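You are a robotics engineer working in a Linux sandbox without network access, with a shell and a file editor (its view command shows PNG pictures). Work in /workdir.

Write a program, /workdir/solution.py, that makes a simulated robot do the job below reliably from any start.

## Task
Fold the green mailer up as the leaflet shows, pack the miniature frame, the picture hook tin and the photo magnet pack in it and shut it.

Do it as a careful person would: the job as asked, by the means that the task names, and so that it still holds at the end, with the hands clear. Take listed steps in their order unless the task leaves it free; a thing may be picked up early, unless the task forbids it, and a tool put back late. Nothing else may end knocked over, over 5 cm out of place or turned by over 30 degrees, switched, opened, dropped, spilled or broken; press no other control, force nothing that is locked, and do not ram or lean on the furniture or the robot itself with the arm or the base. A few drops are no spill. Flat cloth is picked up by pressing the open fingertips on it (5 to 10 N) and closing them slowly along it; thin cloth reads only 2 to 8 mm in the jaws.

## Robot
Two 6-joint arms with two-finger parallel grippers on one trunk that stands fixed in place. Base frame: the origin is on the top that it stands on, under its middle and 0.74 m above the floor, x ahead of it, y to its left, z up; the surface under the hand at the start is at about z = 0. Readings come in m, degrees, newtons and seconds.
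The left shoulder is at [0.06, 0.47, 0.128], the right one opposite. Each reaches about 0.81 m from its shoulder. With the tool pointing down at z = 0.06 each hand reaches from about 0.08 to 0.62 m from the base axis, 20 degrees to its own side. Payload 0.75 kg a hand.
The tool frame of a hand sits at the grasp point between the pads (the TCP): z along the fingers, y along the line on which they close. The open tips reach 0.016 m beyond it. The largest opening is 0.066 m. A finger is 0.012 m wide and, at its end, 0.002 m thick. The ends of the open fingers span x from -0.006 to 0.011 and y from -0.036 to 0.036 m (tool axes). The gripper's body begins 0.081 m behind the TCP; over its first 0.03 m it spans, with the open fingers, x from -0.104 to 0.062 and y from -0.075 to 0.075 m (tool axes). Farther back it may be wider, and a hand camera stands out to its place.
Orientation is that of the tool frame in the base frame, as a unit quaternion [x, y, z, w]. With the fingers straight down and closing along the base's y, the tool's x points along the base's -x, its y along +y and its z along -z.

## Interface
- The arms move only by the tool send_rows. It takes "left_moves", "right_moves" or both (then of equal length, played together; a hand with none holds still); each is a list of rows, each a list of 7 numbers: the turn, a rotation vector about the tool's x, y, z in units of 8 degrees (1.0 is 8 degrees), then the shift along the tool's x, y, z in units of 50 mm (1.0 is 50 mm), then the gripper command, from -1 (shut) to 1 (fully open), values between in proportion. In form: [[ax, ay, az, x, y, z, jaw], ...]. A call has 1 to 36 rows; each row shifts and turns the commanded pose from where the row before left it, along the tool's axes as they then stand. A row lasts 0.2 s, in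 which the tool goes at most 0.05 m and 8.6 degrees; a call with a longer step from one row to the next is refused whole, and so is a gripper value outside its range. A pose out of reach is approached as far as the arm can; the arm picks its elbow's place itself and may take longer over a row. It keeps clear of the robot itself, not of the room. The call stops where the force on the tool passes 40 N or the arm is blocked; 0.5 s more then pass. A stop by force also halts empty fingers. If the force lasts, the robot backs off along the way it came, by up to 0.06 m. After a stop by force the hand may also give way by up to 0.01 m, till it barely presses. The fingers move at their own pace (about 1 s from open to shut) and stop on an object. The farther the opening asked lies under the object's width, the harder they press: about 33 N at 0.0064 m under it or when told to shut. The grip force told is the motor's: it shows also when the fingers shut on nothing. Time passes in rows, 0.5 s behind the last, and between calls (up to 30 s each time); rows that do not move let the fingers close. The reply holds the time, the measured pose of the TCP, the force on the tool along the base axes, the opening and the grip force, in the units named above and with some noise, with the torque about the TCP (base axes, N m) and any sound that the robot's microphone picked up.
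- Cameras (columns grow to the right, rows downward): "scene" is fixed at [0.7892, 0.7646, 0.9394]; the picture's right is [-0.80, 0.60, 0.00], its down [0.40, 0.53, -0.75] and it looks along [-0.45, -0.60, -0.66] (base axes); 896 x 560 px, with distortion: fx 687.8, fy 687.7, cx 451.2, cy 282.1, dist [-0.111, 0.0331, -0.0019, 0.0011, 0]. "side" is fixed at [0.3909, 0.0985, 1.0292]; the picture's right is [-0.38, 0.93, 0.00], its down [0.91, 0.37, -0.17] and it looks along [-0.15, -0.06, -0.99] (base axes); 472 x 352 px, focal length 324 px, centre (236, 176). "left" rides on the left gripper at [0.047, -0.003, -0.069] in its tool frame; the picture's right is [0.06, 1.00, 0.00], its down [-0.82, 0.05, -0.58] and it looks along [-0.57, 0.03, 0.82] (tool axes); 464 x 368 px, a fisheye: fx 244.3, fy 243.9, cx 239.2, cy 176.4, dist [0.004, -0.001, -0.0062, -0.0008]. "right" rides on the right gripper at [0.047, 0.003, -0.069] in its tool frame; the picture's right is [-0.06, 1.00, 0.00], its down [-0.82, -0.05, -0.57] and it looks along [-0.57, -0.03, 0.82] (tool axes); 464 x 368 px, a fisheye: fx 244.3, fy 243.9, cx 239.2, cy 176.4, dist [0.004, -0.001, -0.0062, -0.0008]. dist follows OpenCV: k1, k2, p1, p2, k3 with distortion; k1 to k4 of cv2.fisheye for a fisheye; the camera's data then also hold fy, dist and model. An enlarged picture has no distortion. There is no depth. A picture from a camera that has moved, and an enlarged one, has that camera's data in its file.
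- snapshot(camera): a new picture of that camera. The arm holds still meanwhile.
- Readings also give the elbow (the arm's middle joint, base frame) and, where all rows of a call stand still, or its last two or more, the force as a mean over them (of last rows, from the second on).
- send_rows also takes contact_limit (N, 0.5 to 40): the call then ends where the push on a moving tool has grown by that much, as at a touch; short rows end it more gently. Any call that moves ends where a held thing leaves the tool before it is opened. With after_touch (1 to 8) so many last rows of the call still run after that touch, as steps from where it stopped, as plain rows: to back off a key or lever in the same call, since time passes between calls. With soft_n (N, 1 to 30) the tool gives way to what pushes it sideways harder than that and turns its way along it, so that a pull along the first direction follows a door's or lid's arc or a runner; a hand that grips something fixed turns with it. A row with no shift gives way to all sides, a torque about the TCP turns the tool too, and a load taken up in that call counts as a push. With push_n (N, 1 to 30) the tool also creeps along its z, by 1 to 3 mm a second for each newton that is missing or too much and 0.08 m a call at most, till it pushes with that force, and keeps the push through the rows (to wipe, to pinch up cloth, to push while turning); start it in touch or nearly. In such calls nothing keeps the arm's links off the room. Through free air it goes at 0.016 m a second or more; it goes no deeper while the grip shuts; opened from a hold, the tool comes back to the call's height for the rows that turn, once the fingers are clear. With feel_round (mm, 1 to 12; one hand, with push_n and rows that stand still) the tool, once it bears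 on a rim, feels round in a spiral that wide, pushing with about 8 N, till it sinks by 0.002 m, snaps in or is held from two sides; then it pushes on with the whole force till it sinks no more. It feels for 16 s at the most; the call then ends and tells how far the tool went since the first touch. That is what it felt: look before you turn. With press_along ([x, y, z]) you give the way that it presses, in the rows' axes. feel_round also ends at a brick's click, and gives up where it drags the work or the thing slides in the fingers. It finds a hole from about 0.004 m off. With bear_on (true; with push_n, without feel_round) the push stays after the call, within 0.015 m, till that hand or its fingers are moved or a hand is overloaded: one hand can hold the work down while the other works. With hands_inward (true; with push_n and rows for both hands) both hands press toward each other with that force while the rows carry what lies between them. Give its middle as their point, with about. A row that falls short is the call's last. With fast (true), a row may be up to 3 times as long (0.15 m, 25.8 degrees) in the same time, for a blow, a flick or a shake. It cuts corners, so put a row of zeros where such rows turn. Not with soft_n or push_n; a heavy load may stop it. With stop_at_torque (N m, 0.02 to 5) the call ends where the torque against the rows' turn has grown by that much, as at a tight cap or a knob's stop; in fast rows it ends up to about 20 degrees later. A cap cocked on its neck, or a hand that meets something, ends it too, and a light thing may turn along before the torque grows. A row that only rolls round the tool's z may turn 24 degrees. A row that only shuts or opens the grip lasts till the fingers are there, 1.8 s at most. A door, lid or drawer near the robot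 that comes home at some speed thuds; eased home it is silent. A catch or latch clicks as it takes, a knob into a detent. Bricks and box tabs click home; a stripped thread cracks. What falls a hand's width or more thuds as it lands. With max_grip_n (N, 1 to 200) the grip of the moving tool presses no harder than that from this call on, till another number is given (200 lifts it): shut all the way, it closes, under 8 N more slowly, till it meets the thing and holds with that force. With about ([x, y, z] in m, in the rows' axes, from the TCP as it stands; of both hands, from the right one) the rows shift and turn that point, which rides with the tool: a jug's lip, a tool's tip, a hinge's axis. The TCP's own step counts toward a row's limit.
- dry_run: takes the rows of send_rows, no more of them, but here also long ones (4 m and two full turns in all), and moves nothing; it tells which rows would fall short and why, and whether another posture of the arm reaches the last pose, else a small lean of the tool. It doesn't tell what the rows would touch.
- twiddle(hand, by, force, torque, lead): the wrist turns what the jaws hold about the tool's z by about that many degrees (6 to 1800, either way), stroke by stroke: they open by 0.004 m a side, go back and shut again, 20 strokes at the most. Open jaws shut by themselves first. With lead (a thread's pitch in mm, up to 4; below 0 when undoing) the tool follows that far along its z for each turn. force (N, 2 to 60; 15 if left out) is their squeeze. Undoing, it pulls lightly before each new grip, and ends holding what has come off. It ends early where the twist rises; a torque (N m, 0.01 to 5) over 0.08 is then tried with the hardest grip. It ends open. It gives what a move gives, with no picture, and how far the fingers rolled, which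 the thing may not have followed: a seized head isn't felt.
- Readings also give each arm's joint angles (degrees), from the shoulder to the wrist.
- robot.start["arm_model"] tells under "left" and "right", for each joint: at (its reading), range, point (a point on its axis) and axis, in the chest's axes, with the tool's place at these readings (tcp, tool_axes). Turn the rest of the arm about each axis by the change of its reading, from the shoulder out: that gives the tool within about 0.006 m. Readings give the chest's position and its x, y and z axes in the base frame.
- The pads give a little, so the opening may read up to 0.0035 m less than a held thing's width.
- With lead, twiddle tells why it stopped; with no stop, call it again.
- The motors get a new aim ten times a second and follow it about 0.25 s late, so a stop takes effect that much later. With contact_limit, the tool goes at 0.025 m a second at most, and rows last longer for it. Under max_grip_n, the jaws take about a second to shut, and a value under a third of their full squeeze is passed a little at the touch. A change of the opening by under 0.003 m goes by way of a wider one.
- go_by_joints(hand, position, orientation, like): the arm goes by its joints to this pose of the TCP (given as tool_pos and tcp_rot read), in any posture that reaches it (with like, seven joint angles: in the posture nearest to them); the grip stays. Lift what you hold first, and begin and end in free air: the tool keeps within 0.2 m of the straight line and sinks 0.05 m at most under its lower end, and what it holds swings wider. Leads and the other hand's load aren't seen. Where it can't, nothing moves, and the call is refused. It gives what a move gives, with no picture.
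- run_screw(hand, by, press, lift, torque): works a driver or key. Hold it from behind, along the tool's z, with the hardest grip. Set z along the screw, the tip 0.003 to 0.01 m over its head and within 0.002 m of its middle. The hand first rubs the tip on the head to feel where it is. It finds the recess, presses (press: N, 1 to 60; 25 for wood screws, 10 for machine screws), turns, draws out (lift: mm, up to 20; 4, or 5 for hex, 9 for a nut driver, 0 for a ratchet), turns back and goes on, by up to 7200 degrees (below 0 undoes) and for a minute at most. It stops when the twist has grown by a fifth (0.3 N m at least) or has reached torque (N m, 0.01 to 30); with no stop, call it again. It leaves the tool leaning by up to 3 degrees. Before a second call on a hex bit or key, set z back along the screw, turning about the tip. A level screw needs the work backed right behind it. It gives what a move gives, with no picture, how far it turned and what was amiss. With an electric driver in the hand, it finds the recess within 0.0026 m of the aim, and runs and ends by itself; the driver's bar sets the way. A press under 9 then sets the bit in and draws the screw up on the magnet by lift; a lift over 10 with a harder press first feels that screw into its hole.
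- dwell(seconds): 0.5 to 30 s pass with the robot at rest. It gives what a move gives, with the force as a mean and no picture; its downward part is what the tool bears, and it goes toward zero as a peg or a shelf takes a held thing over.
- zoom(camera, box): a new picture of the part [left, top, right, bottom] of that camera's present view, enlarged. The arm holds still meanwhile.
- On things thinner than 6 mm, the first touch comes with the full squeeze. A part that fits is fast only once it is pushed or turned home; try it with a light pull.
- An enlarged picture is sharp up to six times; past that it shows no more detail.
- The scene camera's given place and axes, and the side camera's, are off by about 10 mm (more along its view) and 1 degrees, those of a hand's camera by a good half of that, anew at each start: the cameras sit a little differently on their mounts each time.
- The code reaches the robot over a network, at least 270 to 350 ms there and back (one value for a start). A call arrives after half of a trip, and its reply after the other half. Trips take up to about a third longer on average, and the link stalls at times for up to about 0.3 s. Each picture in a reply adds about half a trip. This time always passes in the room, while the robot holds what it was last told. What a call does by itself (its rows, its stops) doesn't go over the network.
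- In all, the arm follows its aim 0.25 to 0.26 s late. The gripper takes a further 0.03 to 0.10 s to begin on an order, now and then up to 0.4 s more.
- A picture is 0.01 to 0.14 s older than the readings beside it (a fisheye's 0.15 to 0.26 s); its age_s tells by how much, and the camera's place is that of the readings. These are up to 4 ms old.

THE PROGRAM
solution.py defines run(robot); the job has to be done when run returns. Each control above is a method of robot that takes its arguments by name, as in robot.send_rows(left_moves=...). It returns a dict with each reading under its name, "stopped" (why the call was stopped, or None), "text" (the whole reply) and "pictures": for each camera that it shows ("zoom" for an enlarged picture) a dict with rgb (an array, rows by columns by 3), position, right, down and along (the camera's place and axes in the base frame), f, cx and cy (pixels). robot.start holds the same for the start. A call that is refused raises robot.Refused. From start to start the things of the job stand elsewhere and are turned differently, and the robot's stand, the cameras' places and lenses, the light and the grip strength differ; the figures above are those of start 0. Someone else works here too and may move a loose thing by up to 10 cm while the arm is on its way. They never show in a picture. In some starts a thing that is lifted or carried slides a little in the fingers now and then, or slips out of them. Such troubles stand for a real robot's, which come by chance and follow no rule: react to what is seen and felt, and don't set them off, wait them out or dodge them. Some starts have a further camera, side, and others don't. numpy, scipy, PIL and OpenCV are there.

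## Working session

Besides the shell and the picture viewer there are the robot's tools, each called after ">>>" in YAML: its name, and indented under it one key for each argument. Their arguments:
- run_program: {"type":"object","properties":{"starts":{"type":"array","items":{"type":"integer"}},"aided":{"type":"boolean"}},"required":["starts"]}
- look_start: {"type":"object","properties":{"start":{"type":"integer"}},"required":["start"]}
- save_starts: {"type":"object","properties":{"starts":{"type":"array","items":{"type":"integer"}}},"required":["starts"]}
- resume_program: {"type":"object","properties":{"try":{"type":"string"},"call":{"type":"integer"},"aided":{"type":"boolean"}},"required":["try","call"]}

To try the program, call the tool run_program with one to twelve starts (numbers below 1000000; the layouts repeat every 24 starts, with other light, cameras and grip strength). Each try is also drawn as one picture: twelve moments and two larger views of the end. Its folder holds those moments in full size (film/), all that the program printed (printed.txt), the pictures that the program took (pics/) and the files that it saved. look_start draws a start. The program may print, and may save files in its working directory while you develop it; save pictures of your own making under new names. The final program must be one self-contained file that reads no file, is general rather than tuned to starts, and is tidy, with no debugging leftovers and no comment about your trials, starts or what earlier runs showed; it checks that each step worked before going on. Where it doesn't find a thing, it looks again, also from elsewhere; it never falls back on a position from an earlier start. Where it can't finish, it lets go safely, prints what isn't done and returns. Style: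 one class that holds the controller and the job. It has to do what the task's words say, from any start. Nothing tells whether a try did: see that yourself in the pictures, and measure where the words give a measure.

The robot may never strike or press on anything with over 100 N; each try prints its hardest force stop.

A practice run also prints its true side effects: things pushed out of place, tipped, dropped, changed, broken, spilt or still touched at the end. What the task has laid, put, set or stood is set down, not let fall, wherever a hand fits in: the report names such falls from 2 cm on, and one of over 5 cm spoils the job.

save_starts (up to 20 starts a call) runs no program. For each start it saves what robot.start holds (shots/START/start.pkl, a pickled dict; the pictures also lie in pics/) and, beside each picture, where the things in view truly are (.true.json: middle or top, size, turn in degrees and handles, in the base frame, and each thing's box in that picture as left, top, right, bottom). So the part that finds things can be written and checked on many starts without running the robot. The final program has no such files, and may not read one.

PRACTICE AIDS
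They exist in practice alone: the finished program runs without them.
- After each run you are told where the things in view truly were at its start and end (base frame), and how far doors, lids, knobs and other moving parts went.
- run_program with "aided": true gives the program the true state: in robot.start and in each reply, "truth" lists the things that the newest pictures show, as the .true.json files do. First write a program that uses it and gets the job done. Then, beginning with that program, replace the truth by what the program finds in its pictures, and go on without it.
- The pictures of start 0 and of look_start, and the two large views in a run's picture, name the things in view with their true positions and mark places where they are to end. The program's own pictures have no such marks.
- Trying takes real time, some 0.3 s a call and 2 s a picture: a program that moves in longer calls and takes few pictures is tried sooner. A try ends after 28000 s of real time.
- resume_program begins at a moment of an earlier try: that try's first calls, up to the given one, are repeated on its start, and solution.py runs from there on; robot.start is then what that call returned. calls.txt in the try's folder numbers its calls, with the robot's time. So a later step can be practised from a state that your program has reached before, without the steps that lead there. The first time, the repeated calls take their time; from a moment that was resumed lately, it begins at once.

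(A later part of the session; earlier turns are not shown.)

>>> run_program:
  starts: [1028,1029,1030,1031,1010,1011,1013,1015,1017,1022,1025,1026]

```text
start 1028: the program ran to its end; ended at 933 s after 558 calls; force stops 0; side effects: none; picture: runs/081_start1028/film.png
truly, at the start (base frame, m): green mailer middle [0.203, -0.039, 0.002], turned 85.0 degrees; miniature frame middle [0.013, 0.248, 0.013], turned -76.0 degrees; green mailer inside top [0.199, -0.038, 0.003], turned 85.0 degrees; picture hook tin middle [0.096, 0.269, 0.013], turned -76.0 degrees; photo magnet pack middle [0.178, 0.29, 0.013], turned -76.0 degrees; green mailer right inner wall middle [0.223, 0.166, 0.002], turned to 0.0 degrees (shut 90.0, open 0.0); green mailer left inner wall middle [0.184, -0.244, 0.002], turned to 0.0 degrees (shut 90.0, open 0.0); gift tray middle [0.096, 0.269, 0.006], turned -76.0 degrees; green mailer left front ear middle [0.283, -0.162, 0.002], turned to -0.0 degrees (shut 90.0, open 0.0); green mailer left wall top middle [0.188, -0.206, 0.002], turned to 0.0 degrees (shut 90.0, open 0.0); green mailer right wall top middle [0.219, 0.128, 0.002], turned to 0.0 degrees (shut 90.0, open 0.0); green mailer left outer wall middle [0.191, -0.167, 0.002], turned to -0.0 degrees (shut 90.0, open 0.0); green mailer right front ear middle [0.304, 0.067, 0.002], turned to -0.0 degrees (shut 90.0, open 0.0); green mailer right outer wall middle [0.216, 0.09, 0.002], turned to -0.0 degrees (shut 90.0, open 0.0)
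truly, at the end (base frame, m): green mailer middle [0.272, 0.017, 0.002], turned 91.0 degrees; miniature frame middle [0.263, 0.015, 0.011], turned 0.0 degrees; green mailer inside top [0.268, 0.017, 0.003], turned 91.0 degrees; picture hook tin middle [0.262, 0.018, 0.027], turned 32.0 degrees; photo magnet pack middle [0.266, 0.015, 0.043], turned -180.0 degrees; gift tray middle [0.096, 0.269, 0.006], turned -76.0 degrees; green mailer right wall top middle [0.271, 0.107, 0.073], turned to 82.9 degrees (shut 90.0, open 0.0); green mailer right outer wall middle [0.271, 0.111, 0.037], turned to 89.7 degrees (shut 90.0, open 0.0); green mailer right front ear middle [0.304, 0.108, 0.037], turned to 89.5 degrees (shut 90.0, open 0.0); green mailer right back ear middle [0.24, 0.107, 0.035], turned to 89.5 degrees (shut 90.0, open 0.0); green mailer right inner wall middle [0.271, 0.104, 0.038], turned to 96.4 degrees (shut 90.0, open 0.0); green mailer right lid wing middle [0.269, 0.099, 0.044], turned to 90.7 degrees (shut 90.0, open 0.0); green mailer left wall top middle [0.272, -0.073, 0.073], turned to 82.3 degrees (shut 90.0, open 0.0); green mailer left outer wall middle [0.273, -0.076, 0.037], turned to 89.7 degrees (shut 90.0, open 0.0); green mailer left back ear middle [0.242, -0.073, 0.035], turned to 89.5 degrees (shut 90.0, open 0.0); green mailer left front ear middle [0.306, -0.073, 0.037], turned to 89.5 degrees (shut 90.0, open 0.0)
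truly, parts that move: green mailer right inner wall turns from 90 (shut) to 0 (open) degrees: 0 at the start, 0 to 109.1 on the way, 96.4 at the end; green mailer left inner wall turns from 90 (shut) to 0 (open) degrees: 0 at the start, 0 to 109.1 on the way, 97.1 at the end; green mailer left front ear turns from 90 (shut) to 0 (open) degrees: -0 at the start, -25.9 to 172 on the way, 89.5 at the end; green mailer left wall top turns from 90 (shut) to 0 (open) degrees: 0 at the start, -0.4 to 97.8 on the way, 82.3 at the end; green mailer right wall top turns from 90 (shut) to 0 (open) degrees: 0 at the start, 0 to 97.9 on the way, 82.9 at the end; green mailer left outer wall turns from 90 (shut) to 0 (open) degrees: -0 at the start, -0.1 to 90.4 on the way, 89.7 at the end; green mailer right front ear turns from 90 (shut) to 0 (open) degrees: -0 at the start, -25.9 to 172 on the way, 89.5 at the end; green mailer right outer wall turns from 90 (shut) to 0 (open) degrees: -0 at the start, -0.1 to 90.4 on the way, 89.7 at the end
The mailer is folded up, packed and shut.

start 1029: the program ran to its end; ended at 1137 s after 628 calls; force stops 3, the hardest at 40 N; side effects: none; picture: runs/081_start1029/film.png
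truly, at the start (base frame, m): green mailer middle [0.137, 0.065, 0.002], turned -99.0 degrees; miniature frame middle [0.32, -0.49, 0.013], turned 18.0 degrees; green mailer inside top [0.141, 0.065, 0.003], turned -99.0 degrees; picture hook tin middle [0.294, -0.409, 0.013], turned 18.0 degrees; photo magnet pack middle [0.267, -0.329, 0.013], turned 18.0 degrees; gift tray middle [0.294, -0.409, 0.006], turned 18.0 degrees; green mailer left inner wall middle [0.169, 0.269, 0.002], turned to 0.0 degrees (shut 90.0, open 0.0); green mailer left lid wing middle [0.333, 0.144, 0.002], turned to 0.0 degrees (shut 90.0, open 0.0); green mailer left wall top middle [0.163, 0.231, 0.002], turned to 0.0 degrees (shut 90.0, open 0.0); green mailer left back ear middle [0.244, 0.165, 0.002], turned to 0.0 degrees (shut 90.0, open 0.0); mailer leaflet middle [0.543, -0.08, 0.133], turned -100.0 degrees; green mailer left outer wall middle [0.157, 0.193, 0.002], turned to -0.0 degrees (shut 90.0, open 0.0)
truly, at the end (base frame, m): green mailer middle [0.276, -0.015, 0.002], turned 88.0 degrees; miniature frame middle [0.27, -0.015, 0.011], turned -1.0 degrees; green mailer inside top [0.272, -0.015, 0.003], turned 88.0 degrees; picture hook tin middle [0.272, -0.015, 0.027], turned 2.0 degrees; photo magnet pack middle [0.27, -0.015, 0.043], turned -2.0 degrees; gift tray middle [0.294, -0.409, 0.006], turned 18.0 degrees; green mailer left wall top middle [0.273, -0.105, 0.073], turned to 84.0 degrees (shut 90.0, open 0.0); green mailer left outer wall middle [0.272, -0.109, 0.037], turned to 89.6 degrees (shut 90.0, open 0.0); green mailer left front ear middle [0.308, -0.106, 0.038], turned to 89.9 degrees (shut 90.0, open 0.0); green mailer left inner wall middle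 [0.273, -0.101, 0.038], turned to 95.4 degrees (shut 90.0, open 0.0); green mailer left back ear middle [0.242, -0.104, 0.035], turned to 89.5 degrees (shut 90.0, open 0.0); green mailer left lid wing middle [0.271, -0.096, 0.044], turned to 91.9 degrees (shut 90.0, open 0.0); green mailer right wall top middle [0.279, 0.075, 0.073], turned to 83.2 degrees (shut 90.0, open 0.0); green mailer right outer wall middle [0.279, 0.078, 0.037], turned to 89.6 degrees (shut 90.0, open 0.0); green mailer right back ear middle [0.248, 0.076, 0.035], turned to 89.5 degrees (shut 90.0, open 0.0); green mailer right inner wall middle [0.278, 0.071, 0.038], turned to 96.1 degrees (shut 90.0, open 0.0)
truly, parts that move: green mailer left inner wall turns from 90 (shut) to 0 (open) degrees: 0 at the start, -1.6 to 110.1 on the way, 95.4 at the end; green mailer left lid wing turns from 90 (shut) to 0 (open) degrees: 0 at the start, -19.5 to 172 on the way, 91.9 at the end; green mailer left wall top turns from 90 (shut) to 0 (open) degrees: 0 at the start, 0 to 98.4 on the way, 84 at the end; green mailer left back ear turns from 90 (shut) to 0 (open) degrees: 0 at the start, -62.6 to 172 on the way, 89.5 at the end; green mailer left outer wall turns from 90 (shut) to 0 (open) degrees: -0 at the start, -0 to 90.4 on the way, 89.6 at the end; green mailer left front ear turns from 90 (shut) to 0 (open) degrees: -0 at the start, -31.6 to 172 on the way, 89.9 at the end; green mailer right inner wall turns from 90 (shut) to 0 (open) degrees: 0 at the start, 0 to 98.9 on the way, 96.1 at the end; green mailer right lid wing turns from 90 (shut) to 0 (open) degrees: 0 at the start, -0.5 to 172 on the way, 90.9 at the end
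The mailer is folded up, packed and shut.

start 1030: the program ran to its end; ended at 991 s after 560 calls; force stops 0; side effects: none; picture: runs/081_start1030/film.png
truly, at the start (base frame, m): green mailer middle [0.276, 0.005, 0.002], turned 106.0 degrees; miniature frame middle [0.029, 0.307, 0.013], turned -84.0 degrees; green mailer inside top [0.272, 0.004, 0.003], turned 106.0 degrees; picture hook tin middle [0.113, 0.315, 0.013], turned -84.0 degrees; photo magnet pack middle [0.198, 0.324, 0.013], turned -84.0 degrees; green mailer left inner wall middle [0.332, -0.194, 0.002], turned to 0.0 degrees (shut 90.0, open 0.0); green mailer right inner wall middle [0.22, 0.203, 0.002], turned to 0.0 degrees (shut 90.0, open 0.0); gift tray middle [0.113, 0.315, 0.006], turned -84.0 degrees; green mailer left wall top middle [0.322, -0.157, 0.002], turned to 0.0 degrees (shut 90.0, open 0.0); green mailer right wall top middle [0.23, 0.166, 0.002], turned to 0.0 degrees (shut 90.0, open 0.0); green mailer right front ear middle [0.332, 0.14, 0.002], turned to -0.0 degrees (shut 90.0, open 0.0); green mailer right outer wall middle [0.241, 0.129, 0.002], turned to -0.0 degrees (shut 90.0, open 0.0); green mailer left outer wall middle [0.311, -0.119, 0.002], turned to -0.0 degrees (shut 90.0, open 0.0); green mailer left back ear middle [0.22, -0.131, 0.002], turned to 0.0 degrees (shut 90.0, open 0.0); green mailer left front ear middle [0.395, -0.081, 0.002], turned to -0.0 degrees (shut 90.0, open 0.0)
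truly, at the end (base frame, m): green mailer middle [0.279, 0.023, 0.002], turned 90.0 degrees; miniature frame middle [0.272, 0.019, 0.011], turned -1.0 degrees; green mailer inside top [0.275, 0.023, 0.003], turned 90.0 degrees; picture hook tin middle [0.275, 0.02, 0.027], turned -13.0 degrees; photo magnet pack middle [0.274, 0.02, 0.043], turned 0.0 degrees; gift tray middle [0.113, 0.315, 0.006], turned -84.0 degrees; green mailer right wall top middle [0.279, 0.113, 0.073], turned to 83.2 degrees (shut 90.0, open 0.0); green mailer right outer wall middle [0.279, 0.117, 0.037], turned to 89.6 degrees (shut 90.0, open 0.0); green mailer right back ear middle [0.248, 0.113, 0.035], turned to 89.5 degrees (shut 90.0, open 0.0); green mailer right front ear middle [0.311, 0.114, 0.036], turned to 89.5 degrees (shut 90.0, open 0.0); green mailer right inner wall middle [0.279, 0.11, 0.038], turned to 96.2 degrees (shut 90.0, open 0.0); green mailer right lid wing middle [0.277, 0.105, 0.044], turned to 91.2 degrees (shut 90.0, open 0.0); green mailer left wall top middle [0.279, -0.067, 0.073], turned to 83.3 degrees (shut 90.0, open 0.0); green mailer left outer wall middle [0.279, -0.07, 0.037], turned to 89.6 degrees (shut 90.0, open 0.0); green mailer left back ear middle [0.249, -0.067, 0.035], turned to 89.5 degrees (shut 90.0, open 0.0); green mailer left front ear middle [0.312, -0.067, 0.036], turned to 89.5 degrees (shut 90.0, open 0.0)
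truly, parts that move: green mailer left inner wall turns from 90 (shut) to 0 (open) degrees: 0 at the start, 0 to 109.9 on the way, 96.1 at the end; green mailer right inner wall turns from 90 (shut) to 0 (open) degrees: 0 at the start, -0.5 to 109.1 on the way, 96.2 at the end; green mailer left wall top turns from 90 (shut) to 0 (open) degrees: 0 at the start, -0.4 to 97.2 on the way, 83.3 at the end; green mailer right wall top turns from 90 (shut) to 0 (open) degrees: 0 at the start, -0.5 to 96.8 on the way, 83.2 at the end; green mailer right front ear turns from 90 (shut) to 0 (open) degrees: -0 at the start, -24.4 to 172 on the way, 89.5 at the end; green mailer right outer wall turns from 90 (shut) to 0 (open) degrees: -0 at the start, -0 to 90.4 on the way, 89.6 at the end; green mailer left outer wall turns from 90 (shut) to 0 (open) degrees: -0 at the start, -1.4 to 90.4 on the way, 89.6 at the end; green mailer left back ear turns from 90 (shut) to 0 (open) degrees: 0 at the start, -66.1 to 172 on the way, 89.5 at the end
The mailer is folded up, packed and shut.

start 1031: the program ran to its end; ended at 938 s after 416 calls; force stops 0; side effects: none; picture: runs/081_start1031/film.png
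truly, at the start (base frame, m): green mailer middle [0.199, -0.087, 0.002], turned 65.0 degrees; miniature frame middle [0.236, 0.468, 0.013], turned 167.0 degrees; green mailer inside top [0.195, -0.086, 0.003], turned 65.0 degrees; picture hook tin middle [0.217, 0.385, 0.013], turned 167.0 degrees; photo magnet pack middle [0.199, 0.302, 0.013], turned 167.0 degrees; gift tray middle [0.217, 0.385, 0.006], turned 167.0 degrees; green mailer left front ear middle [0.233, -0.23, 0.002], turned to -0.0 degrees (shut 90.0, open 0.0); green mailer right inner wall middle [0.284, 0.1, 0.002], turned to 0.0 degrees (shut 90.0, open 0.0); green mailer left inner wall middle [0.113, -0.275, 0.002], turned to 0.0 degrees (shut 90.0, open 0.0); green mailer left wall top middle [0.129, -0.24, 0.002], turned to 0.0 degrees (shut 90.0, open 0.0); green mailer front wall middle [0.282, -0.125, 0.002], turned to 0.0 degrees (shut 90.0, open 0.0); green mailer right wall top middle [0.268, 0.065, 0.002], turned to 0.0 degrees (shut 90.0, open 0.0); green mailer left outer wall middle [0.145, -0.205, 0.002], turned to -0.0 degrees (shut 90.0, open 0.0); green mailer right outer wall middle [0.252, 0.03, 0.002], turned to -0.0 degrees (shut 90.0, open 0.0); green mailer right back ear middle [0.164, 0.055, 0.002], turned to 0.0 degrees (shut 90.0, open 0.0)
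truly, at the end (base frame, m): green mailer middle [0.199, -0.087, 0.002], turned 65.0 degrees; miniature frame middle [0.236, 0.468, 0.013], turned 167.0 degrees; green mailer inside top [0.195, -0.086, 0.003], turned 65.0 degrees; picture hook tin middle [0.217, 0.385, 0.013], turned 167.0 degrees; photo magnet pack middle [0.199, 0.302, 0.013], turned 167.0 degrees; gift tray middle [0.217, 0.385, 0.006], turned 167.0 degrees; green mailer left front ear middle [0.233, -0.23, 0.002], turned to -0.0 degrees (shut 90.0, open 0.0); green mailer left inner wall middle [0.113, -0.275, 0.002], turned to 0.0 degrees (shut 90.0, open 0.0); green mailer left wall top middle [0.129, -0.24, 0.002], turned to 0.0 degrees (shut 90.0, open 0.0); green mailer left outer wall middle [0.145, -0.205, 0.002], turned to -0.0 degrees (shut 90.0, open 0.0); green mailer front wall middle [0.282, -0.125, 0.002], turned to 0.0 degrees (shut 90.0, open 0.0); green mailer right inner wall middle [0.284, 0.1, 0.002], turned to 0.0 degrees (shut 90.0, open 0.0); green mailer left back ear middle [0.069, -0.154, 0.002], turned to 0.0 degrees (shut 90.0, open 0.0); green mailer right wall top middle [0.268, 0.065, 0.002], turned to 0.0 degrees (shut 90.0, open 0.0)
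truly, parts that move: green mailer left front ear turns from 90 (shut) to 0 (open) degrees: -0 at the start, -0 to -0 on the way, -0 at the end; green mailer right inner wall turns from 90 (shut) to 0 (open) degrees: 0 at the start, 0 to 0 on the way, 0 at the end; green mailer left inner wall turns from 90 (shut) to 0 (open) degrees: 0 at the start, 0 to 0 on the way, 0 at the end; green mailer left wall top turns from 90 (shut) to 0 (open) degrees: 0 at the start, 0 to 0 on the way, 0 at the end; green mailer front wall turns from 90 (shut) to 0 (open) degrees: 0 at the start, 0 to 0 on the way, 0 at the end; green mailer right wall top turns from 90 (shut) to 0 (open) degrees: 0 at the start, 0 to 0 on the way, 0 at the end; green mailer left outer wall turns from 90 (shut) to 0 (open) degrees: -0 at the start, -0 to -0 on the way, -0 at the end; green mailer right outer wall turns from 90 (shut) to 0 (open) degrees: -0 at the start, -0 to -0 on the way, -0 at the end
Stopped, because the blank was not seen well enough. Not done: finding the mailer, creasing the front wall, raising the back wall, raising the front wall, folding in the left ears, rolling the left side, folding in the right ears, rolling the right side, packing the miniature frame, packing the picture hook tin, packing the photo magnet pack, bending the flap of the lid, folding in the wings, shutting the lid.

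start 1010: the program ran to its end; ended at 952 s after 541 calls; force stops 0; side effects: none; picture: runs/081_start1010/film.png
truly, at the start (base frame, m): green mailer middle [0.241, -0.077, 0.002], turned 94.0 degrees; miniature frame middle [0.311, 0.467, 0.013], turned -179.0 degrees; green mailer inside top [0.237, -0.077, 0.003], turned 94.0 degrees; picture hook tin middle [0.312, 0.382, 0.013], turned -179.0 degrees; photo magnet pack middle [0.313, 0.297, 0.013], turned -179.0 degrees; green mailer left inner wall middle [0.257, -0.282, 0.002], turned to 0.0 degrees (shut 90.0, open 0.0); gift tray middle [0.312, 0.382, 0.006], turned -179.0 degrees; green mailer left wall top middle [0.254, -0.244, 0.002], turned to 0.0 degrees (shut 90.0, open 0.0); green mailer left front ear middle [0.34, -0.185, 0.002], turned to -0.0 degrees (shut 90.0, open 0.0); green mailer left outer wall middle [0.251, -0.206, 0.002], turned to -0.0 degrees (shut 90.0, open 0.0); green mailer left back ear middle [0.159, -0.199, 0.002], turned to 0.0 degrees (shut 90.0, open 0.0); green mailer right inner wall middle [0.225, 0.129, 0.002], turned to 0.0 degrees (shut 90.0, open 0.0)
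truly, at the end (base frame, m): green mailer middle [0.267, 0.025, 0.002], turned 91.0 degrees; miniature frame middle [0.262, 0.025, 0.011], turned -179.0 degrees; green mailer inside top [0.263, 0.025, 0.003], turned 91.0 degrees; picture hook tin middle [0.26, 0.025, 0.027], turned -159.0 degrees; photo magnet pack middle [0.258, 0.025, 0.043], turned -180.0 degrees; gift tray middle [0.312, 0.382, 0.006], turned -179.0 degrees; green mailer right wall top middle [0.265, 0.115, 0.073], turned to 83.9 degrees (shut 90.0, open 0.0); green mailer right outer wall middle [0.265, 0.118, 0.037], turned to 89.6 degrees (shut 90.0, open 0.0); green mailer right front ear middle [0.297, 0.116, 0.037], turned to 89.5 degrees (shut 90.0, open 0.0); green mailer right back ear middle [0.234, 0.114, 0.035], turned to 89.5 degrees (shut 90.0, open 0.0); green mailer right inner wall middle [0.265, 0.111, 0.038], turned to 95.5 degrees (shut 90.0, open 0.0); green mailer right lid wing middle [0.263, 0.106, 0.044], turned to 91.3 degrees (shut 90.0, open 0.0); green mailer left wall top middle [0.269, -0.065, 0.073], turned to 83.1 degrees (shut 90.0, open 0.0); green mailer left outer wall middle [0.269, -0.069, 0.037], turned to 89.7 degrees (shut 90.0, open 0.0); green mailer left back ear middle [0.238, -0.066, 0.035], turned to 89.5 degrees (shut 90.0, open 0.0); green mailer left front ear middle [0.302, -0.065, 0.037], turned to 89.5 degrees (shut 90.0, open 0.0)
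truly, parts that move: green mailer left inner wall turns from 90 (shut) to 0 (open) degrees: 0 at the start, 0 to 109.5 on the way, 96.3 at the end; green mailer left wall top turns from 90 (shut) to 0 (open) degrees: 0 at the start, -0.4 to 98.6 on the way, 83.1 at the end; green mailer left front ear turns from 90 (shut) to 0 (open) degrees: -0 at the start, -28.2 to 172 on the way, 89.5 at the end; green mailer left outer wall turns from 90 (shut) to 0 (open) degrees: -0 at the start, -1.7 to 90.4 on the way, 89.7 at the end; green mailer left back ear turns from 90 (shut) to 0 (open) degrees: 0 at the start, -63.7 to 172 on the way, 89.5 at the end; green mailer right inner wall turns from 90 (shut) to 0 (open) degrees: 0 at the start, 0 to 109.2 on the way, 95.5 at the end; green mailer left lid wing turns from 90 (shut) to 0 (open) degrees: 0 at the start, -0.5 to 172 on the way, 90.9 at the end; green mailer right wall top turns from 90 (shut) to 0 (open) degrees: 0 at the start, 0 to 98.8 on the way, 83.9 at the end
The mailer is folded up, packed and shut.

start 1011: the program ran to its end; ended at 961 s after 539 calls; force stops 0; side effects: none; picture: runs/081_start1011/film.png
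truly, at the start (base frame, m): green mailer middle [0.262, -0.066, 0.002], turned 80.0 degrees; miniature frame middle [0.368, 0.297, 0.013], turned 75.0 degrees; green mailer inside top [0.258, -0.066, 0.003], turned 80.0 degrees; picture hook tin middle [0.286, 0.32, 0.013], turned 75.0 degrees; photo magnet pack middle [0.204, 0.342, 0.013], turned 75.0 degrees; green mailer right outer wall middle [0.285, 0.061, 0.002], turned to -0.0 degrees (shut 90.0, open 0.0); green mailer right wall top middle [0.291, 0.099, 0.002], turned to 0.0 degrees (shut 90.0, open 0.0); green mailer right front ear middle [0.371, 0.031, 0.002], turned to -0.0 degrees (shut 90.0, open 0.0); green mailer right back ear middle [0.193, 0.063, 0.002], turned to 0.0 degrees (shut 90.0, open 0.0); green mailer right inner wall middle [0.298, 0.137, 0.002], turned to 0.0 degrees (shut 90.0, open 0.0); green mailer front wall middle [0.353, -0.082, 0.002], turned to 0.0 degrees (shut 90.0, open 0.0); green mailer back wall middle [0.172, -0.051, 0.002], turned to -0.0 degrees (shut 90.0, open 0.0); green mailer right lid wing middle [0.102, 0.072, 0.002], turned to 0.0 degrees (shut 90.0, open 0.0); green mailer lid middle [0.083, -0.035, 0.002], turned to -0.0 degrees (shut 90.0, open 0.0); green mailer left outer wall middle [0.24, -0.193, 0.002], turned to -0.0 degrees (shut 90.0, open 0.0); green mailer left front ear middle [0.332, -0.195, 0.002], turned to -0.0 degrees (shut 90.0, open 0.0)
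truly, at the end (base frame, m): green mailer middle [0.274, 0.015, 0.002], turned 89.0 degrees; miniature frame middle [0.267, 0.014, 0.011], turned 179.0 degrees; green mailer inside top [0.27, 0.015, 0.003], turned 89.0 degrees; picture hook tin middle [0.268, 0.014, 0.027], turned 107.0 degrees; photo magnet pack middle [0.267, 0.014, 0.043], turned 178.0 degrees; gift tray middle [0.286, 0.32, 0.006], turned 75.0 degrees; green mailer right wall top middle [0.276, 0.105, 0.073], turned to 83.5 degrees (shut 90.0, open 0.0); green mailer right outer wall middle [0.276, 0.108, 0.037], turned to 89.6 degrees (shut 90.0, open 0.0); green mailer right inner wall middle [0.275, 0.101, 0.038], turned to 95.8 degrees (shut 90.0, open 0.0); green mailer right front ear middle [0.308, 0.104, 0.037], turned to 89.5 degrees (shut 90.0, open 0.0); green mailer right lid wing middle [0.274, 0.096, 0.044], turned to 90.9 degrees (shut 90.0, open 0.0); green mailer left wall top middle [0.272, -0.076, 0.073], turned to 82.4 degrees (shut 90.0, open 0.0); green mailer left outer wall middle [0.272, -0.079, 0.037], turned to 89.7 degrees (shut 90.0, open 0.0); green mailer left back ear middle [0.242, -0.075, 0.035], turned to 89.5 degrees (shut 90.0, open 0.0); green mailer left front ear middle [0.305, -0.076, 0.037], turned to 89.5 degrees (shut 90.0, open 0.0); green mailer left inner wall middle [0.272, -0.072, 0.038], turned to 96.9 degrees (shut 90.0, open 0.0)
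truly, parts that move: green mailer right outer wall turns from 90 (shut) to 0 (open) degrees: -0 at the start, -0 to 90.4 on the way, 89.6 at the end; green mailer right wall top turns from 90 (shut) to 0 (open) degrees: 0 at the start, 0 to 98.5 on the way, 83.5 at the end; green mailer right front ear turns from 90 (shut) to 0 (open) degrees: -0 at the start, -29 to 172 on the way, 89.5 at the end; green mailer right back ear turns from 90 (shut) to 0 (open) degrees: 0 at the start, -60.9 to 172 on the way, 89.5 at the end; green mailer right inner wall turns from 90 (shut) to 0 (open) degrees: 0 at the start, 0 to 109.7 on the way, 95.8 at the end; green mailer front wall turns from 90 (shut) to 0 (open) degrees: 0 at the start, 0 to 149.1 on the way, 87.7 at the end; green mailer back wall turns from 90 (shut) to 0 (open) degrees: -0 at the start, -0 to 158.5 on the way, 91.1 at the end; green mailer right lid wing turns from 90 (shut) to 0 (open) degrees: 0 at the start, -19.2 to 172 on the way, 90.9 at the end
The mailer is folded up, packed and shut.

start 1013: the program ran to its end; ended at 924 s after 535 calls; force stops 0; side effects: none; picture: runs/081_start1013/film.png
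truly, at the start (base frame, m): green mailer middle [0.156, -0.089, 0.002], turned 114.0 degrees; miniature frame middle [0.017, 0.307, 0.013], turned -94.0 degrees; green mailer inside top [0.152, -0.091, 0.003], turned 114.0 degrees; picture hook tin middle [0.102, 0.301, 0.013], turned -94.0 degrees; photo magnet pack middle [0.187, 0.295, 0.013], turned -94.0 degrees; green mailer front wall middle [0.24, -0.051, 0.002], turned to 0.0 degrees (shut 90.0, open 0.0); green mailer right front ear middle [0.191, 0.053, 0.002], turned to -0.0 degrees (shut 90.0, open 0.0); green mailer left front ear middle [0.286, -0.157, 0.002], turned to -0.0 degrees (shut 90.0, open 0.0); green mailer right outer wall middle [0.103, 0.029, 0.002], turned to -0.0 degrees (shut 90.0, open 0.0); green mailer right wall top middle [0.087, 0.064, 0.002], turned to 0.0 degrees (shut 90.0, open 0.0); green mailer left outer wall middle [0.209, -0.207, 0.002], turned to -0.0 degrees (shut 90.0, open 0.0); green mailer right inner wall middle [0.072, 0.099, 0.002], turned to 0.0 degrees (shut 90.0, open 0.0); green mailer back wall middle [0.072, -0.127, 0.002], turned to -0.0 degrees (shut 90.0, open 0.0); green mailer left wall top middle [0.225, -0.242, 0.002], turned to 0.0 degrees (shut 90.0, open 0.0); green mailer right back ear middle [0.026, -0.021, 0.002], turned to 0.0 degrees (shut 90.0, open 0.0); green mailer left inner wall middle [0.24, -0.277, 0.002], turned to 0.0 degrees (shut 90.0, open 0.0)
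truly, at the end (base frame, m): green mailer middle [0.268, 0.017, 0.002], turned 89.0 degrees; miniature frame middle [0.262, 0.018, 0.011], turned -1.0 degrees; green mailer inside top [0.264, 0.017, 0.003], turned 89.0 degrees; picture hook tin middle [0.261, 0.017, 0.027], turned -20.0 degrees; photo magnet pack middle [0.26, 0.016, 0.043], turned -1.0 degrees; gift tray middle [0.102, 0.301, 0.006], turned -94.0 degrees; green mailer right wall top middle [0.27, 0.107, 0.073], turned to 82.4 degrees (shut 90.0, open 0.0); green mailer right outer wall middle [0.27, 0.111, 0.037], turned to 89.7 degrees (shut 90.0, open 0.0); green mailer right back ear middle [0.239, 0.108, 0.035], turned to 89.5 degrees (shut 90.0, open 0.0); green mailer right front ear middle [0.302, 0.107, 0.036], turned to 89.5 degrees (shut 90.0, open 0.0); green mailer right inner wall middle [0.27, 0.104, 0.038], turned to 97.0 degrees (shut 90.0, open 0.0); green mailer right lid wing middle [0.268, 0.099, 0.044], turned to 91.3 degrees (shut 90.0, open 0.0); green mailer left wall top middle [0.267, -0.073, 0.073], turned to 83.6 degrees (shut 90.0, open 0.0); green mailer left outer wall middle [0.267, -0.076, 0.037], turned to 89.6 degrees (shut 90.0, open 0.0); green mailer left front ear middle [0.299, -0.073, 0.036], turned to 89.5 degrees (shut 90.0, open 0.0); green mailer left back ear middle [0.236, -0.072, 0.035], turned to 89.5 degrees (shut 90.0, open 0.0)
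truly, parts that move: green mailer front wall turns from 90 (shut) to 0 (open) degrees: 0 at the start, -1.1 to 146.7 on the way, 88.1 at the end; green mailer right front ear turns from 90 (shut) to 0 (open) degrees: -0 at the start, -23 to 172 on the way, 89.5 at the end; green mailer left front ear turns from 90 (shut) to 0 (open) degrees: -0 at the start, -23 to 172 on the way, 89.5 at the end; green mailer right outer wall turns from 90 (shut) to 0 (open) degrees: -0 at the start, -0 to 90.4 on the way, 89.7 at the end; green mailer right wall top turns from 90 (shut) to 0 (open) degrees: 0 at the start, 0 to 97.3 on the way, 82.4 at the end; green mailer left outer wall turns from 90 (shut) to 0 (open) degrees: -0 at the start, -0.7 to 90.4 on the way, 89.6 at the end; green mailer right inner wall turns from 90 (shut) to 0 (open) degrees: 0 at the start, -0.1 to 109.9 on the way, 97 at the end; green mailer back wall turns from 90 (shut) to 0 (open) degrees: -0 at the start, -0 to 158.4 on the way, 91.1 at the end
The mailer is folded up, packed and shut.

start 1015: the program ran to its end; ended at 977 s after 583 calls; force stops 0; side effects: none; picture: runs/081_start1015/film.png
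truly, at the start (base frame, m): green mailer middle [0.318, -0.109, 0.002], turned 83.0 degrees; miniature frame middle [0.247, 0.238, 0.013], turned 6.0 degrees; green mailer inside top [0.314, -0.108, 0.003], turned 83.0 degrees; picture hook tin middle [0.238, 0.322, 0.013], turned 6.0 degrees; photo magnet pack middle [0.229, 0.407, 0.013], turned 6.0 degrees; green mailer right outer wall middle [0.335, 0.019, 0.002], turned to -0.0 degrees (shut 90.0, open 0.0); green mailer right front ear middle [0.423, -0.007, 0.002], turned to -0.0 degrees (shut 90.0, open 0.0); green mailer front wall middle [0.409, -0.121, 0.002], turned to 0.0 degrees (shut 90.0, open 0.0); green mailer right wall top middle [0.34, 0.057, 0.002], turned to 0.0 degrees (shut 90.0, open 0.0); green mailer right back ear middle [0.243, 0.017, 0.002], turned to 0.0 degrees (shut 90.0, open 0.0); green mailer back wall middle [0.227, -0.097, 0.002], turned to -0.0 degrees (shut 90.0, open 0.0); green mailer right inner wall middle [0.345, 0.095, 0.002], turned to 0.0 degrees (shut 90.0, open 0.0); green mailer left front ear middle [0.393, -0.235, 0.002], turned to -0.0 degrees (shut 90.0, open 0.0); green mailer left outer wall middle [0.301, -0.237, 0.002], turned to -0.0 degrees (shut 90.0, open 0.0); green mailer right lid wing middle [0.151, 0.022, 0.002], turned to 0.0 degrees (shut 90.0, open 0.0); green mailer left back ear middle [0.213, -0.211, 0.002], turned to 0.0 degrees (shut 90.0, open 0.0)
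truly, at the end (base frame, m): green mailer middle [0.287, 0.008, 0.002], turned 92.0 degrees; miniature frame middle [0.28, 0.009, 0.011], turned 2.0 degrees; green mailer inside top [0.283, 0.008, 0.003], turned 92.0 degrees; picture hook tin middle [0.283, 0.007, 0.027], turned 47.0 degrees; photo magnet pack middle [0.28, 0.007, 0.043], turned 1.0 degrees; gift tray middle [0.238, 0.322, 0.006], turned 6.0 degrees; green mailer right wall top middle [0.285, 0.098, 0.073], turned to 83.6 degrees (shut 90.0, open 0.0); green mailer right outer wall middle [0.284, 0.101, 0.037], turned to 89.6 degrees (shut 90.0, open 0.0); green mailer right front ear middle [0.316, 0.099, 0.036], turned to 89.5 degrees (shut 90.0, open 0.0); green mailer right back ear middle [0.254, 0.097, 0.035], turned to 89.5 degrees (shut 90.0, open 0.0); green mailer right inner wall middle [0.285, 0.094, 0.038], turned to 95.7 degrees (shut 90.0, open 0.0); green mailer right lid wing middle [0.283, 0.089, 0.044], turned to 91.1 degrees (shut 90.0, open 0.0); green mailer left wall top middle [0.29, -0.082, 0.073], turned to 82.2 degrees (shut 90.0, open 0.0); green mailer left outer wall middle [0.29, -0.086, 0.037], turned to 89.7 degrees (shut 90.0, open 0.0); green mailer left back ear middle [0.26, -0.083, 0.035], turned to 89.5 degrees (shut 90.0, open 0.0); green mailer left inner wall middle [0.29, -0.079, 0.039], turned to 97.1 degrees (shut 90.0, open 0.0)
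truly, parts that move: green mailer right outer wall turns from 90 (shut) to 0 (open) degrees: -0 at the start, -0 to 90.4 on the way, 89.6 at the end; green mailer right front ear turns from 90 (shut) to 0 (open) degrees: -0 at the start, -28.4 to 172 on the way, 89.5 at the end; green mailer front wall turns from 90 (shut) to 0 (open) degrees: 0 at the start, 0 to 148.9 on the way, 88.9 at the end; green mailer right wall top turns from 90 (shut) to 0 (open) degrees: 0 at the start, 0 to 98.8 on the way, 83.6 at the end; green mailer right back ear turns from 90 (shut) to 0 (open) degrees: 0 at the start, -57.5 to 172 on the way, 89.5 at the end; green mailer back wall turns from 90 (shut) to 0 (open) degrees: -0 at the start, -0 to 157.3 on the way, 91.1 at the end; green mailer right inner wall turns from 90 (shut) to 0 (open) degrees: 0 at the start, 0 to 109.8 on the way, 95.7 at the end; green mailer left front ear turns from 90 (shut) to 0 (open) degrees: -0 at the start, -28.4 to 172 on the way, 89.5 at the end
The mailer is folded up, packed and shut.

start 1017: the program ran to its end; ended at 1295 s after 708 calls; force stops 1, the hardest at 40 N; side effects: none; picture: runs/081_start1017/film.png
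truly, at the start (base frame, m): green mailer middle [0.271, -0.109, 0.002], turned 80.0 degrees; miniature frame middle [0.214, 0.269, 0.013], turned -46.0 degrees; green mailer inside top [0.267, -0.109, 0.003], turned 80.0 degrees; picture hook tin middle [0.275, 0.328, 0.013], turned -46.0 degrees; photo magnet pack middle [0.336, 0.388, 0.013], turned -46.0 degrees; gift tray middle [0.275, 0.328, 0.006], turned -46.0 degrees; green mailer left inner wall middle [0.235, -0.312, 0.002], turned to 0.0 degrees (shut 90.0, open 0.0); green mailer left front ear middle [0.34, -0.239, 0.002], turned to -0.0 degrees (shut 90.0, open 0.0); green mailer left wall top middle [0.242, -0.275, 0.002], turned to 0.0 degrees (shut 90.0, open 0.0); green mailer left outer wall middle [0.248, -0.236, 0.002], turned to -0.0 degrees (shut 90.0, open 0.0); green mailer right inner wall middle [0.307, 0.094, 0.002], turned to 0.0 degrees (shut 90.0, open 0.0); green mailer right wall top middle [0.3, 0.056, 0.002], turned to 0.0 degrees (shut 90.0, open 0.0); green mailer front wall middle [0.361, -0.125, 0.002], turned to 0.0 degrees (shut 90.0, open 0.0); green mailer left back ear middle [0.162, -0.207, 0.002], turned to 0.0 degrees (shut 90.0, open 0.0); green mailer right outer wall middle [0.294, 0.018, 0.002], turned to -0.0 degrees (shut 90.0, open 0.0); green mailer right back ear middle [0.202, 0.02, 0.002], turned to 0.0 degrees (shut 90.0, open 0.0)
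truly, at the end (base frame, m): green mailer middle [0.331, 0.02, 0.002], turned 105.0 degrees; miniature frame middle [0.323, 0.017, 0.011], turned 14.0 degrees; green mailer inside top [0.327, 0.019, 0.003], turned 105.0 degrees; picture hook tin middle [0.323, 0.016, 0.027], turned 1.0 degrees; photo magnet pack middle [0.322, 0.018, 0.043], turned 14.0 degrees; gift tray middle [0.275, 0.328, 0.006], turned -46.0 degrees; green mailer right wall top middle [0.308, 0.107, 0.073], turned to 81.7 degrees (shut 90.0, open 0.0); green mailer right outer wall middle [0.307, 0.11, 0.037], turned to 89.7 degrees (shut 90.0, open 0.0); green mailer right front ear middle [0.34, 0.115, 0.037], turned to 89.6 degrees (shut 90.0, open 0.0); green mailer right inner wall middle [0.309, 0.103, 0.039], turned to 97.7 degrees (shut 90.0, open 0.0); green mailer right lid wing middle [0.308, 0.098, 0.044], turned to 91.5 degrees (shut 90.0, open 0.0); green mailer right back ear middle [0.278, 0.099, 0.035], turned to 89.5 degrees (shut 90.0, open 0.0); green mailer left wall top middle [0.355, -0.067, 0.073], turned to 82.0 degrees (shut 90.0, open 0.0); green mailer left back ear middle [0.325, -0.075, 0.035], turned to 89.5 degrees (shut 90.0, open 0.0); green mailer left outer wall middle [0.355, -0.071, 0.037], turned to 89.7 degrees (shut 90.0, open 0.0); green mailer left inner wall middle [0.354, -0.064, 0.039], turned to 97.3 degrees (shut 90.0, open 0.0)
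truly, parts that move: green mailer left inner wall turns from 90 (shut) to 0 (open) degrees: 0 at the start, 0 to 109.5 on the way, 97.3 at the end; green mailer left front ear turns from 90 (shut) to 0 (open) degrees: -0 at the start, -25.9 to 172 on the way, 89.5 at the end; green mailer left wall top turns from 90 (shut) to 0 (open) degrees: 0 at the start, -0.4 to 97.1 on the way, 82 at the end; green mailer left outer wall turns from 90 (shut) to 0 (open) degrees: -0 at the start, -0.4 to 90.4 on the way, 89.7 at the end; green mailer right inner wall turns from 90 (shut) to 0 (open) degrees: 0 at the start, 0 to 109.3 on the way, 97.7 at the end; green mailer right wall top turns from 90 (shut) to 0 (open) degrees: 0 at the start, 0 to 97.5 on the way, 81.7 at the end; green mailer front wall turns from 90 (shut) to 0 (open) degrees: 0 at the start, 0 to 147.8 on the way, 86.2 at the end; green mailer left back ear turns from 90 (shut) to 0 (open) degrees: 0 at the start, -64.9 to 172 on the way, 89.5 at the end
The mailer is folded up, packed and shut.

start 1022: the program ran to its end; ended at 1083 s after 656 calls; force stops 3, the hardest at 46 N; side effects: none; picture: runs/081_start1022/film.png
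truly, at the start (base frame, m): green mailer middle [0.216, -0.095, 0.002], turned 67.0 degrees; miniature frame middle [0.035, 0.229, 0.013], turned -89.0 degrees; green mailer inside top [0.213, -0.094, 0.003], turned 67.0 degrees; picture hook tin middle [0.12, 0.23, 0.013], turned -89.0 degrees; photo magnet pack middle [0.205, 0.232, 0.013], turned -89.0 degrees; green mailer right outer wall middle [0.267, 0.023, 0.002], turned to -0.0 degrees (shut 90.0, open 0.0); green mailer right wall top middle [0.282, 0.059, 0.002], turned to 0.0 degrees (shut 90.0, open 0.0); green mailer right front ear middle [0.345, -0.025, 0.002], turned to -0.0 degrees (shut 90.0, open 0.0); green mailer right inner wall middle [0.297, 0.094, 0.002], turned to 0.0 degrees (shut 90.0, open 0.0); green mailer right back ear middle [0.178, 0.046, 0.002], turned to 0.0 degrees (shut 90.0, open 0.0); green mailer front wall middle [0.301, -0.131, 0.002], turned to 0.0 degrees (shut 90.0, open 0.0); green mailer back wall middle [0.132, -0.059, 0.002], turned to -0.0 degrees (shut 90.0, open 0.0); green mailer right lid wing middle [0.091, 0.076, 0.002], turned to 0.0 degrees (shut 90.0, open 0.0); green mailer lid middle [0.048, -0.024, 0.002], turned to -0.0 degrees (shut 90.0, open 0.0); green mailer left front ear middle [0.255, -0.237, 0.002], turned to -0.0 degrees (shut 90.0, open 0.0); green mailer left outer wall middle [0.166, -0.214, 0.002], turned to -0.0 degrees (shut 90.0, open 0.0)
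truly, at the end (base frame, m): green mailer middle [0.272, 0.021, 0.002], turned 92.0 degrees; miniature frame middle [0.262, 0.02, 0.011], turned 2.0 degrees; picture hook tin middle [0.263, 0.019, 0.027], turned 58.0 degrees; photo magnet pack middle [0.265, 0.019, 0.043], turned -176.0 degrees; gift tray middle [0.12, 0.23, 0.006], turned -89.0 degrees; green mailer right wall top middle [0.268, 0.111, 0.073], turned to 83.5 degrees (shut 90.0, open 0.0); green mailer right outer wall middle [0.268, 0.114, 0.037], turned to 89.6 degrees (shut 90.0, open 0.0); green mailer right front ear middle [0.301, 0.112, 0.037], turned to 89.5 degrees (shut 90.0, open 0.0); green mailer right inner wall middle [0.269, 0.107, 0.038], turned to 95.9 degrees (shut 90.0, open 0.0); green mailer right back ear middle [0.238, 0.109, 0.035], turned to 89.5 degrees (shut 90.0, open 0.0); green mailer right lid wing middle [0.267, 0.102, 0.044], turned to 90.7 degrees (shut 90.0, open 0.0); green mailer left wall top middle [0.275, -0.07, 0.073], turned to 83.7 degrees (shut 90.0, open 0.0); green mailer left outer wall middle [0.276, -0.073, 0.037], turned to 89.6 degrees (shut 90.0, open 0.0); green mailer left back ear middle [0.245, -0.071, 0.035], turned to 89.5 degrees (shut 90.0, open 0.0); green mailer left inner wall middle [0.275, -0.066, 0.038], turned to 95.7 degrees (shut 90.0, open 0.0); green mailer left front ear middle [0.308, -0.068, 0.037], turned to 89.5 degrees (shut 90.0, open 0.0)
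truly, parts that move: green mailer right outer wall turns from 90 (shut) to 0 (open) degrees: -0 at the start, -0 to 90.4 on the way, 89.6 at the end; green mailer right wall top turns from 90 (shut) to 0 (open) degrees: 0 at the start, 0 to 97.9 on the way, 83.5 at the end; green mailer right front ear turns from 90 (shut) to 0 (open) degrees: -0 at the start, -27.6 to 172 on the way, 89.5 at the end; green mailer right inner wall turns from 90 (shut) to 0 (open) degrees: 0 at the start, 0 to 109.1 on the way, 95.9 at the end; green mailer right back ear turns from 90 (shut) to 0 (open) degrees: 0 at the start, -59.4 to 172 on the way, 89.5 at the end; green mailer front wall turns from 90 (shut) to 0 (open) degrees: 0 at the start, 0 to 148.3 on the way, 87.6 at the end; green mailer back wall turns from 90 (shut) to 0 (open) degrees: -0 at the start, -0 to 157.8 on the way, 91.1 at the end; green mailer right lid wing turns from 90 (shut) to 0 (open) degrees: 0 at the start, -20.3 to 172 on the way, 90.7 at the end
The mailer is folded up, packed and shut.

start 1025: the program ran to its end; ended at 950 s after 561 calls; force stops 0; side effects: none; picture: runs/081_start1025/film.png
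truly, at the start (base frame, m): green mailer middle [0.191, -0.023, 0.002], turned 116.0 degrees; miniature frame middle [0.024, 0.257, 0.013], turned -76.0 degrees; green mailer inside top [0.187, -0.025, 0.003], turned 116.0 degrees; picture hook tin middle [0.107, 0.278, 0.013], turned -76.0 degrees; photo magnet pack middle [0.189, 0.298, 0.013], turned -76.0 degrees; green mailer left inner wall middle [0.282, -0.208, 0.002], turned to 0.0 degrees (shut 90.0, open 0.0); green mailer left wall top middle [0.265, -0.174, 0.002], turned to 0.0 degrees (shut 90.0, open 0.0); gift tray middle [0.107, 0.278, 0.006], turned -76.0 degrees; green mailer left outer wall middle [0.248, -0.139, 0.002], turned to -0.0 degrees (shut 90.0, open 0.0); green mailer right front ear middle [0.221, 0.12, 0.002], turned to -0.0 degrees (shut 90.0, open 0.0); green mailer left back ear middle [0.161, -0.167, 0.002], turned to 0.0 degrees (shut 90.0, open 0.0); green mailer left front ear middle [0.323, -0.087, 0.002], turned to -0.0 degrees (shut 90.0, open 0.0)
truly, at the end (base frame, m): green mailer middle [0.279, 0.021, 0.002], turned 92.0 degrees; miniature frame middle [0.27, 0.02, 0.011], turned 2.0 degrees; green mailer inside top [0.275, 0.021, 0.003], turned 92.0 degrees; picture hook tin middle [0.272, 0.019, 0.027], turned 3.0 degrees; photo magnet pack middle [0.27, 0.021, 0.043], turned -177.0 degrees; gift tray middle [0.106, 0.277, 0.006], turned -76.0 degrees; green mailer right wall top middle [0.276, 0.112, 0.073], turned to 82.5 degrees (shut 90.0, open 0.0); green mailer right outer wall middle [0.276, 0.115, 0.037], turned to 89.7 degrees (shut 90.0, open 0.0); green mailer right front ear middle [0.311, 0.113, 0.038], turned to 89.5 degrees (shut 90.0,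 open 0.0); green mailer right back ear middle [0.245, 0.11, 0.035], turned to 89.5 degrees (shut 90.0, open 0.0); green mailer right inner wall middle [0.276, 0.108, 0.038], turned to 96.8 degrees (shut 90.0, open 0.0); green mailer right lid wing middle [0.276, 0.103, 0.046], turned to 91.2 degrees (shut 90.0, open 0.0); green mailer left wall top middle [0.282, -0.069, 0.073], turned to 83.1 degrees (shut 90.0, open 0.0); green mailer left outer wall middle [0.283, -0.072, 0.037], turned to 89.6 degrees (shut 90.0, open 0.0); green mailer left back ear middle [0.252, -0.07, 0.035], turned to 89.5 degrees (shut 90.0, open 0.0); green mailer left inner wall middle [0.282, -0.065, 0.038], turned to 96.3 degrees (shut 90.0, open 0.0)
truly, parts that move: green mailer left inner wall turns from 90 (shut) to 0 (open) degrees: 0 at the start, 0 to 109.3 on the way, 96.3 at the end; green mailer left wall top turns from 90 (shut) to 0 (open) degrees: 0 at the start, -0.7 to 97.8 on the way, 83.1 at the end; green mailer left outer wall turns from 90 (shut) to 0 (open) degrees: -0 at the start, -0.2 to 90.4 on the way, 89.6 at the end; green mailer right front ear turns from 90 (shut) to 0 (open) degrees: -0 at the start, -24.3 to 172 on the way, 89.5 at the end; green mailer left back ear turns from 90 (shut) to 0 (open) degrees: 0 at the start, -63.2 to 172 on the way, 89.5 at the end; green mailer left front ear turns from 90 (shut) to 0 (open) degrees: -0 at the start, -24.3 to 172 on the way, 89.5 at the end; green mailer left lid wing turns from 90 (shut) to 0 (open) degrees: 0 at the start, -0.4 to 172 on the way, 91.6 at the end; green mailer right inner wall turns from 90 (shut) to 0 (open) degrees: 0 at the start, -1 to 110.3 on the way, 96.8 at the end
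The mailer is folded up, packed and shut.

start 1026: the program ran to its end; ended at 992 s after 574 calls; force stops 0; side effects: none; picture: runs/081_start1026/film.png
truly, at the start (base frame, m): green mailer middle [0.307, -0.112, 0.002], turned 107.0 degrees; miniature frame middle [0.186, 0.256, 0.013], turned -95.0 degrees; green mailer inside top [0.304, -0.113, 0.003], turned 107.0 degrees; picture hook tin middle [0.27, 0.248, 0.013], turned -95.0 degrees; photo magnet pack middle [0.355, 0.241, 0.013], turned -95.0 degrees; green mailer right front ear middle [0.359, 0.025, 0.002], turned to -0.0 degrees (shut 90.0, open 0.0); green mailer front wall middle [0.395, -0.085, 0.002], turned to 0.0 degrees (shut 90.0, open 0.0); green mailer right outer wall middle [0.269, 0.011, 0.002], turned to -0.0 degrees (shut 90.0, open 0.0); green mailer right wall top middle [0.257, 0.048, 0.002], turned to 0.0 degrees (shut 90.0, open 0.0); green mailer right inner wall middle [0.246, 0.085, 0.002], turned to 0.0 degrees (shut 90.0, open 0.0); gift tray middle [0.27, 0.248, 0.006], turned -95.0 degrees; green mailer right back ear middle [0.186, -0.029, 0.002], turned to 0.0 degrees (shut 90.0, open 0.0); green mailer back wall middle [0.219, -0.139, 0.002], turned to -0.0 degrees (shut 90.0, open 0.0); green mailer left front ear middle [0.428, -0.195, 0.002], turned to -0.0 degrees (shut 90.0, open 0.0); green mailer left outer wall middle [0.346, -0.235, 0.002], turned to -0.0 degrees (shut 90.0, open 0.0); green mailer left back ear middle [0.255, -0.249, 0.002], turned to 0.0 degrees (shut 90.0, open 0.0)
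truly, at the end (base frame, m): green mailer middle [0.279, 0.024, 0.002], turned 91.0 degrees; miniature frame middle [0.27, 0.02, 0.011], turned 1.0 degrees; picture hook tin middle [0.27, 0.023, 0.027], turned -49.0 degrees; photo magnet pack middle [0.269, 0.025, 0.043], turned 0.0 degrees; gift tray middle [0.27, 0.248, 0.006], turned -95.0 degrees; green mailer right wall top middle [0.277, 0.114, 0.073], turned to 83.5 degrees (shut 90.0, open 0.0); green mailer right outer wall middle [0.277, 0.117, 0.037], turned to 89.6 degrees (shut 90.0, open 0.0); green mailer right back ear middle [0.247, 0.113, 0.035], turned to 89.5 degrees (shut 90.0, open 0.0); green mailer right front ear middle [0.311, 0.114, 0.038], turned to 89.5 degrees (shut 90.0, open 0.0); green mailer right inner wall middle [0.277, 0.11, 0.038], turned to 95.9 degrees (shut 90.0, open 0.0); green mailer right lid wing middle [0.277, 0.105, 0.046], turned to 91.5 degrees (shut 90.0, open 0.0); green mailer left wall top middle [0.28, -0.066, 0.073], turned to 82.7 degrees (shut 90.0, open 0.0); green mailer left outer wall middle [0.28, -0.07, 0.037], turned to 89.7 degrees (shut 90.0, open 0.0); green mailer left back ear middle [0.25, -0.067, 0.035], turned to 89.5 degrees (shut 90.0, open 0.0); green mailer left front ear middle [0.314, -0.066, 0.038], turned to 89.5 degrees (shut 90.0, open 0.0); green mailer left inner wall middle [0.28, -0.063, 0.038], turned to 96.7 degrees (shut 90.0, open 0.0)
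truly, parts that move: green mailer right front ear turns from 90 (shut) to 0 (open) degrees: -0 at the start, -25.1 to 172 on the way, 89.5 at the end; green mailer front wall turns from 90 (shut) to 0 (open) degrees: 0 at the start, 0 to 147.5 on the way, 85.2 at the end; green mailer right outer wall turns from 90 (shut) to 0 (open) degrees: -0 at the start, -0 to 90.4 on the way, 89.6 at the end; green mailer right wall top turns from 90 (shut) to 0 (open) degrees: 0 at the start, 0 to 97.7 on the way, 83.5 at the end; green mailer right inner wall turns from 90 (shut) to 0 (open) degrees: 0 at the start, -0.3 to 109.8 on the way, 95.9 at the end; green mailer right back ear turns from 90 (shut) to 0 (open) degrees: 0 at the start, -60.4 to 172 on the way, 89.5 at the end; green mailer back wall turns from 90 (shut) to 0 (open) degrees: -0 at the start, -0 to 158.1 on the way, 91.1 at the end; green mailer left front ear turns from 90 (shut) to 0 (open) degrees: -0 at the start, -25.1 to 172 on the way, 89.5 at the end
The mailer is folded up, packed and shut.
```

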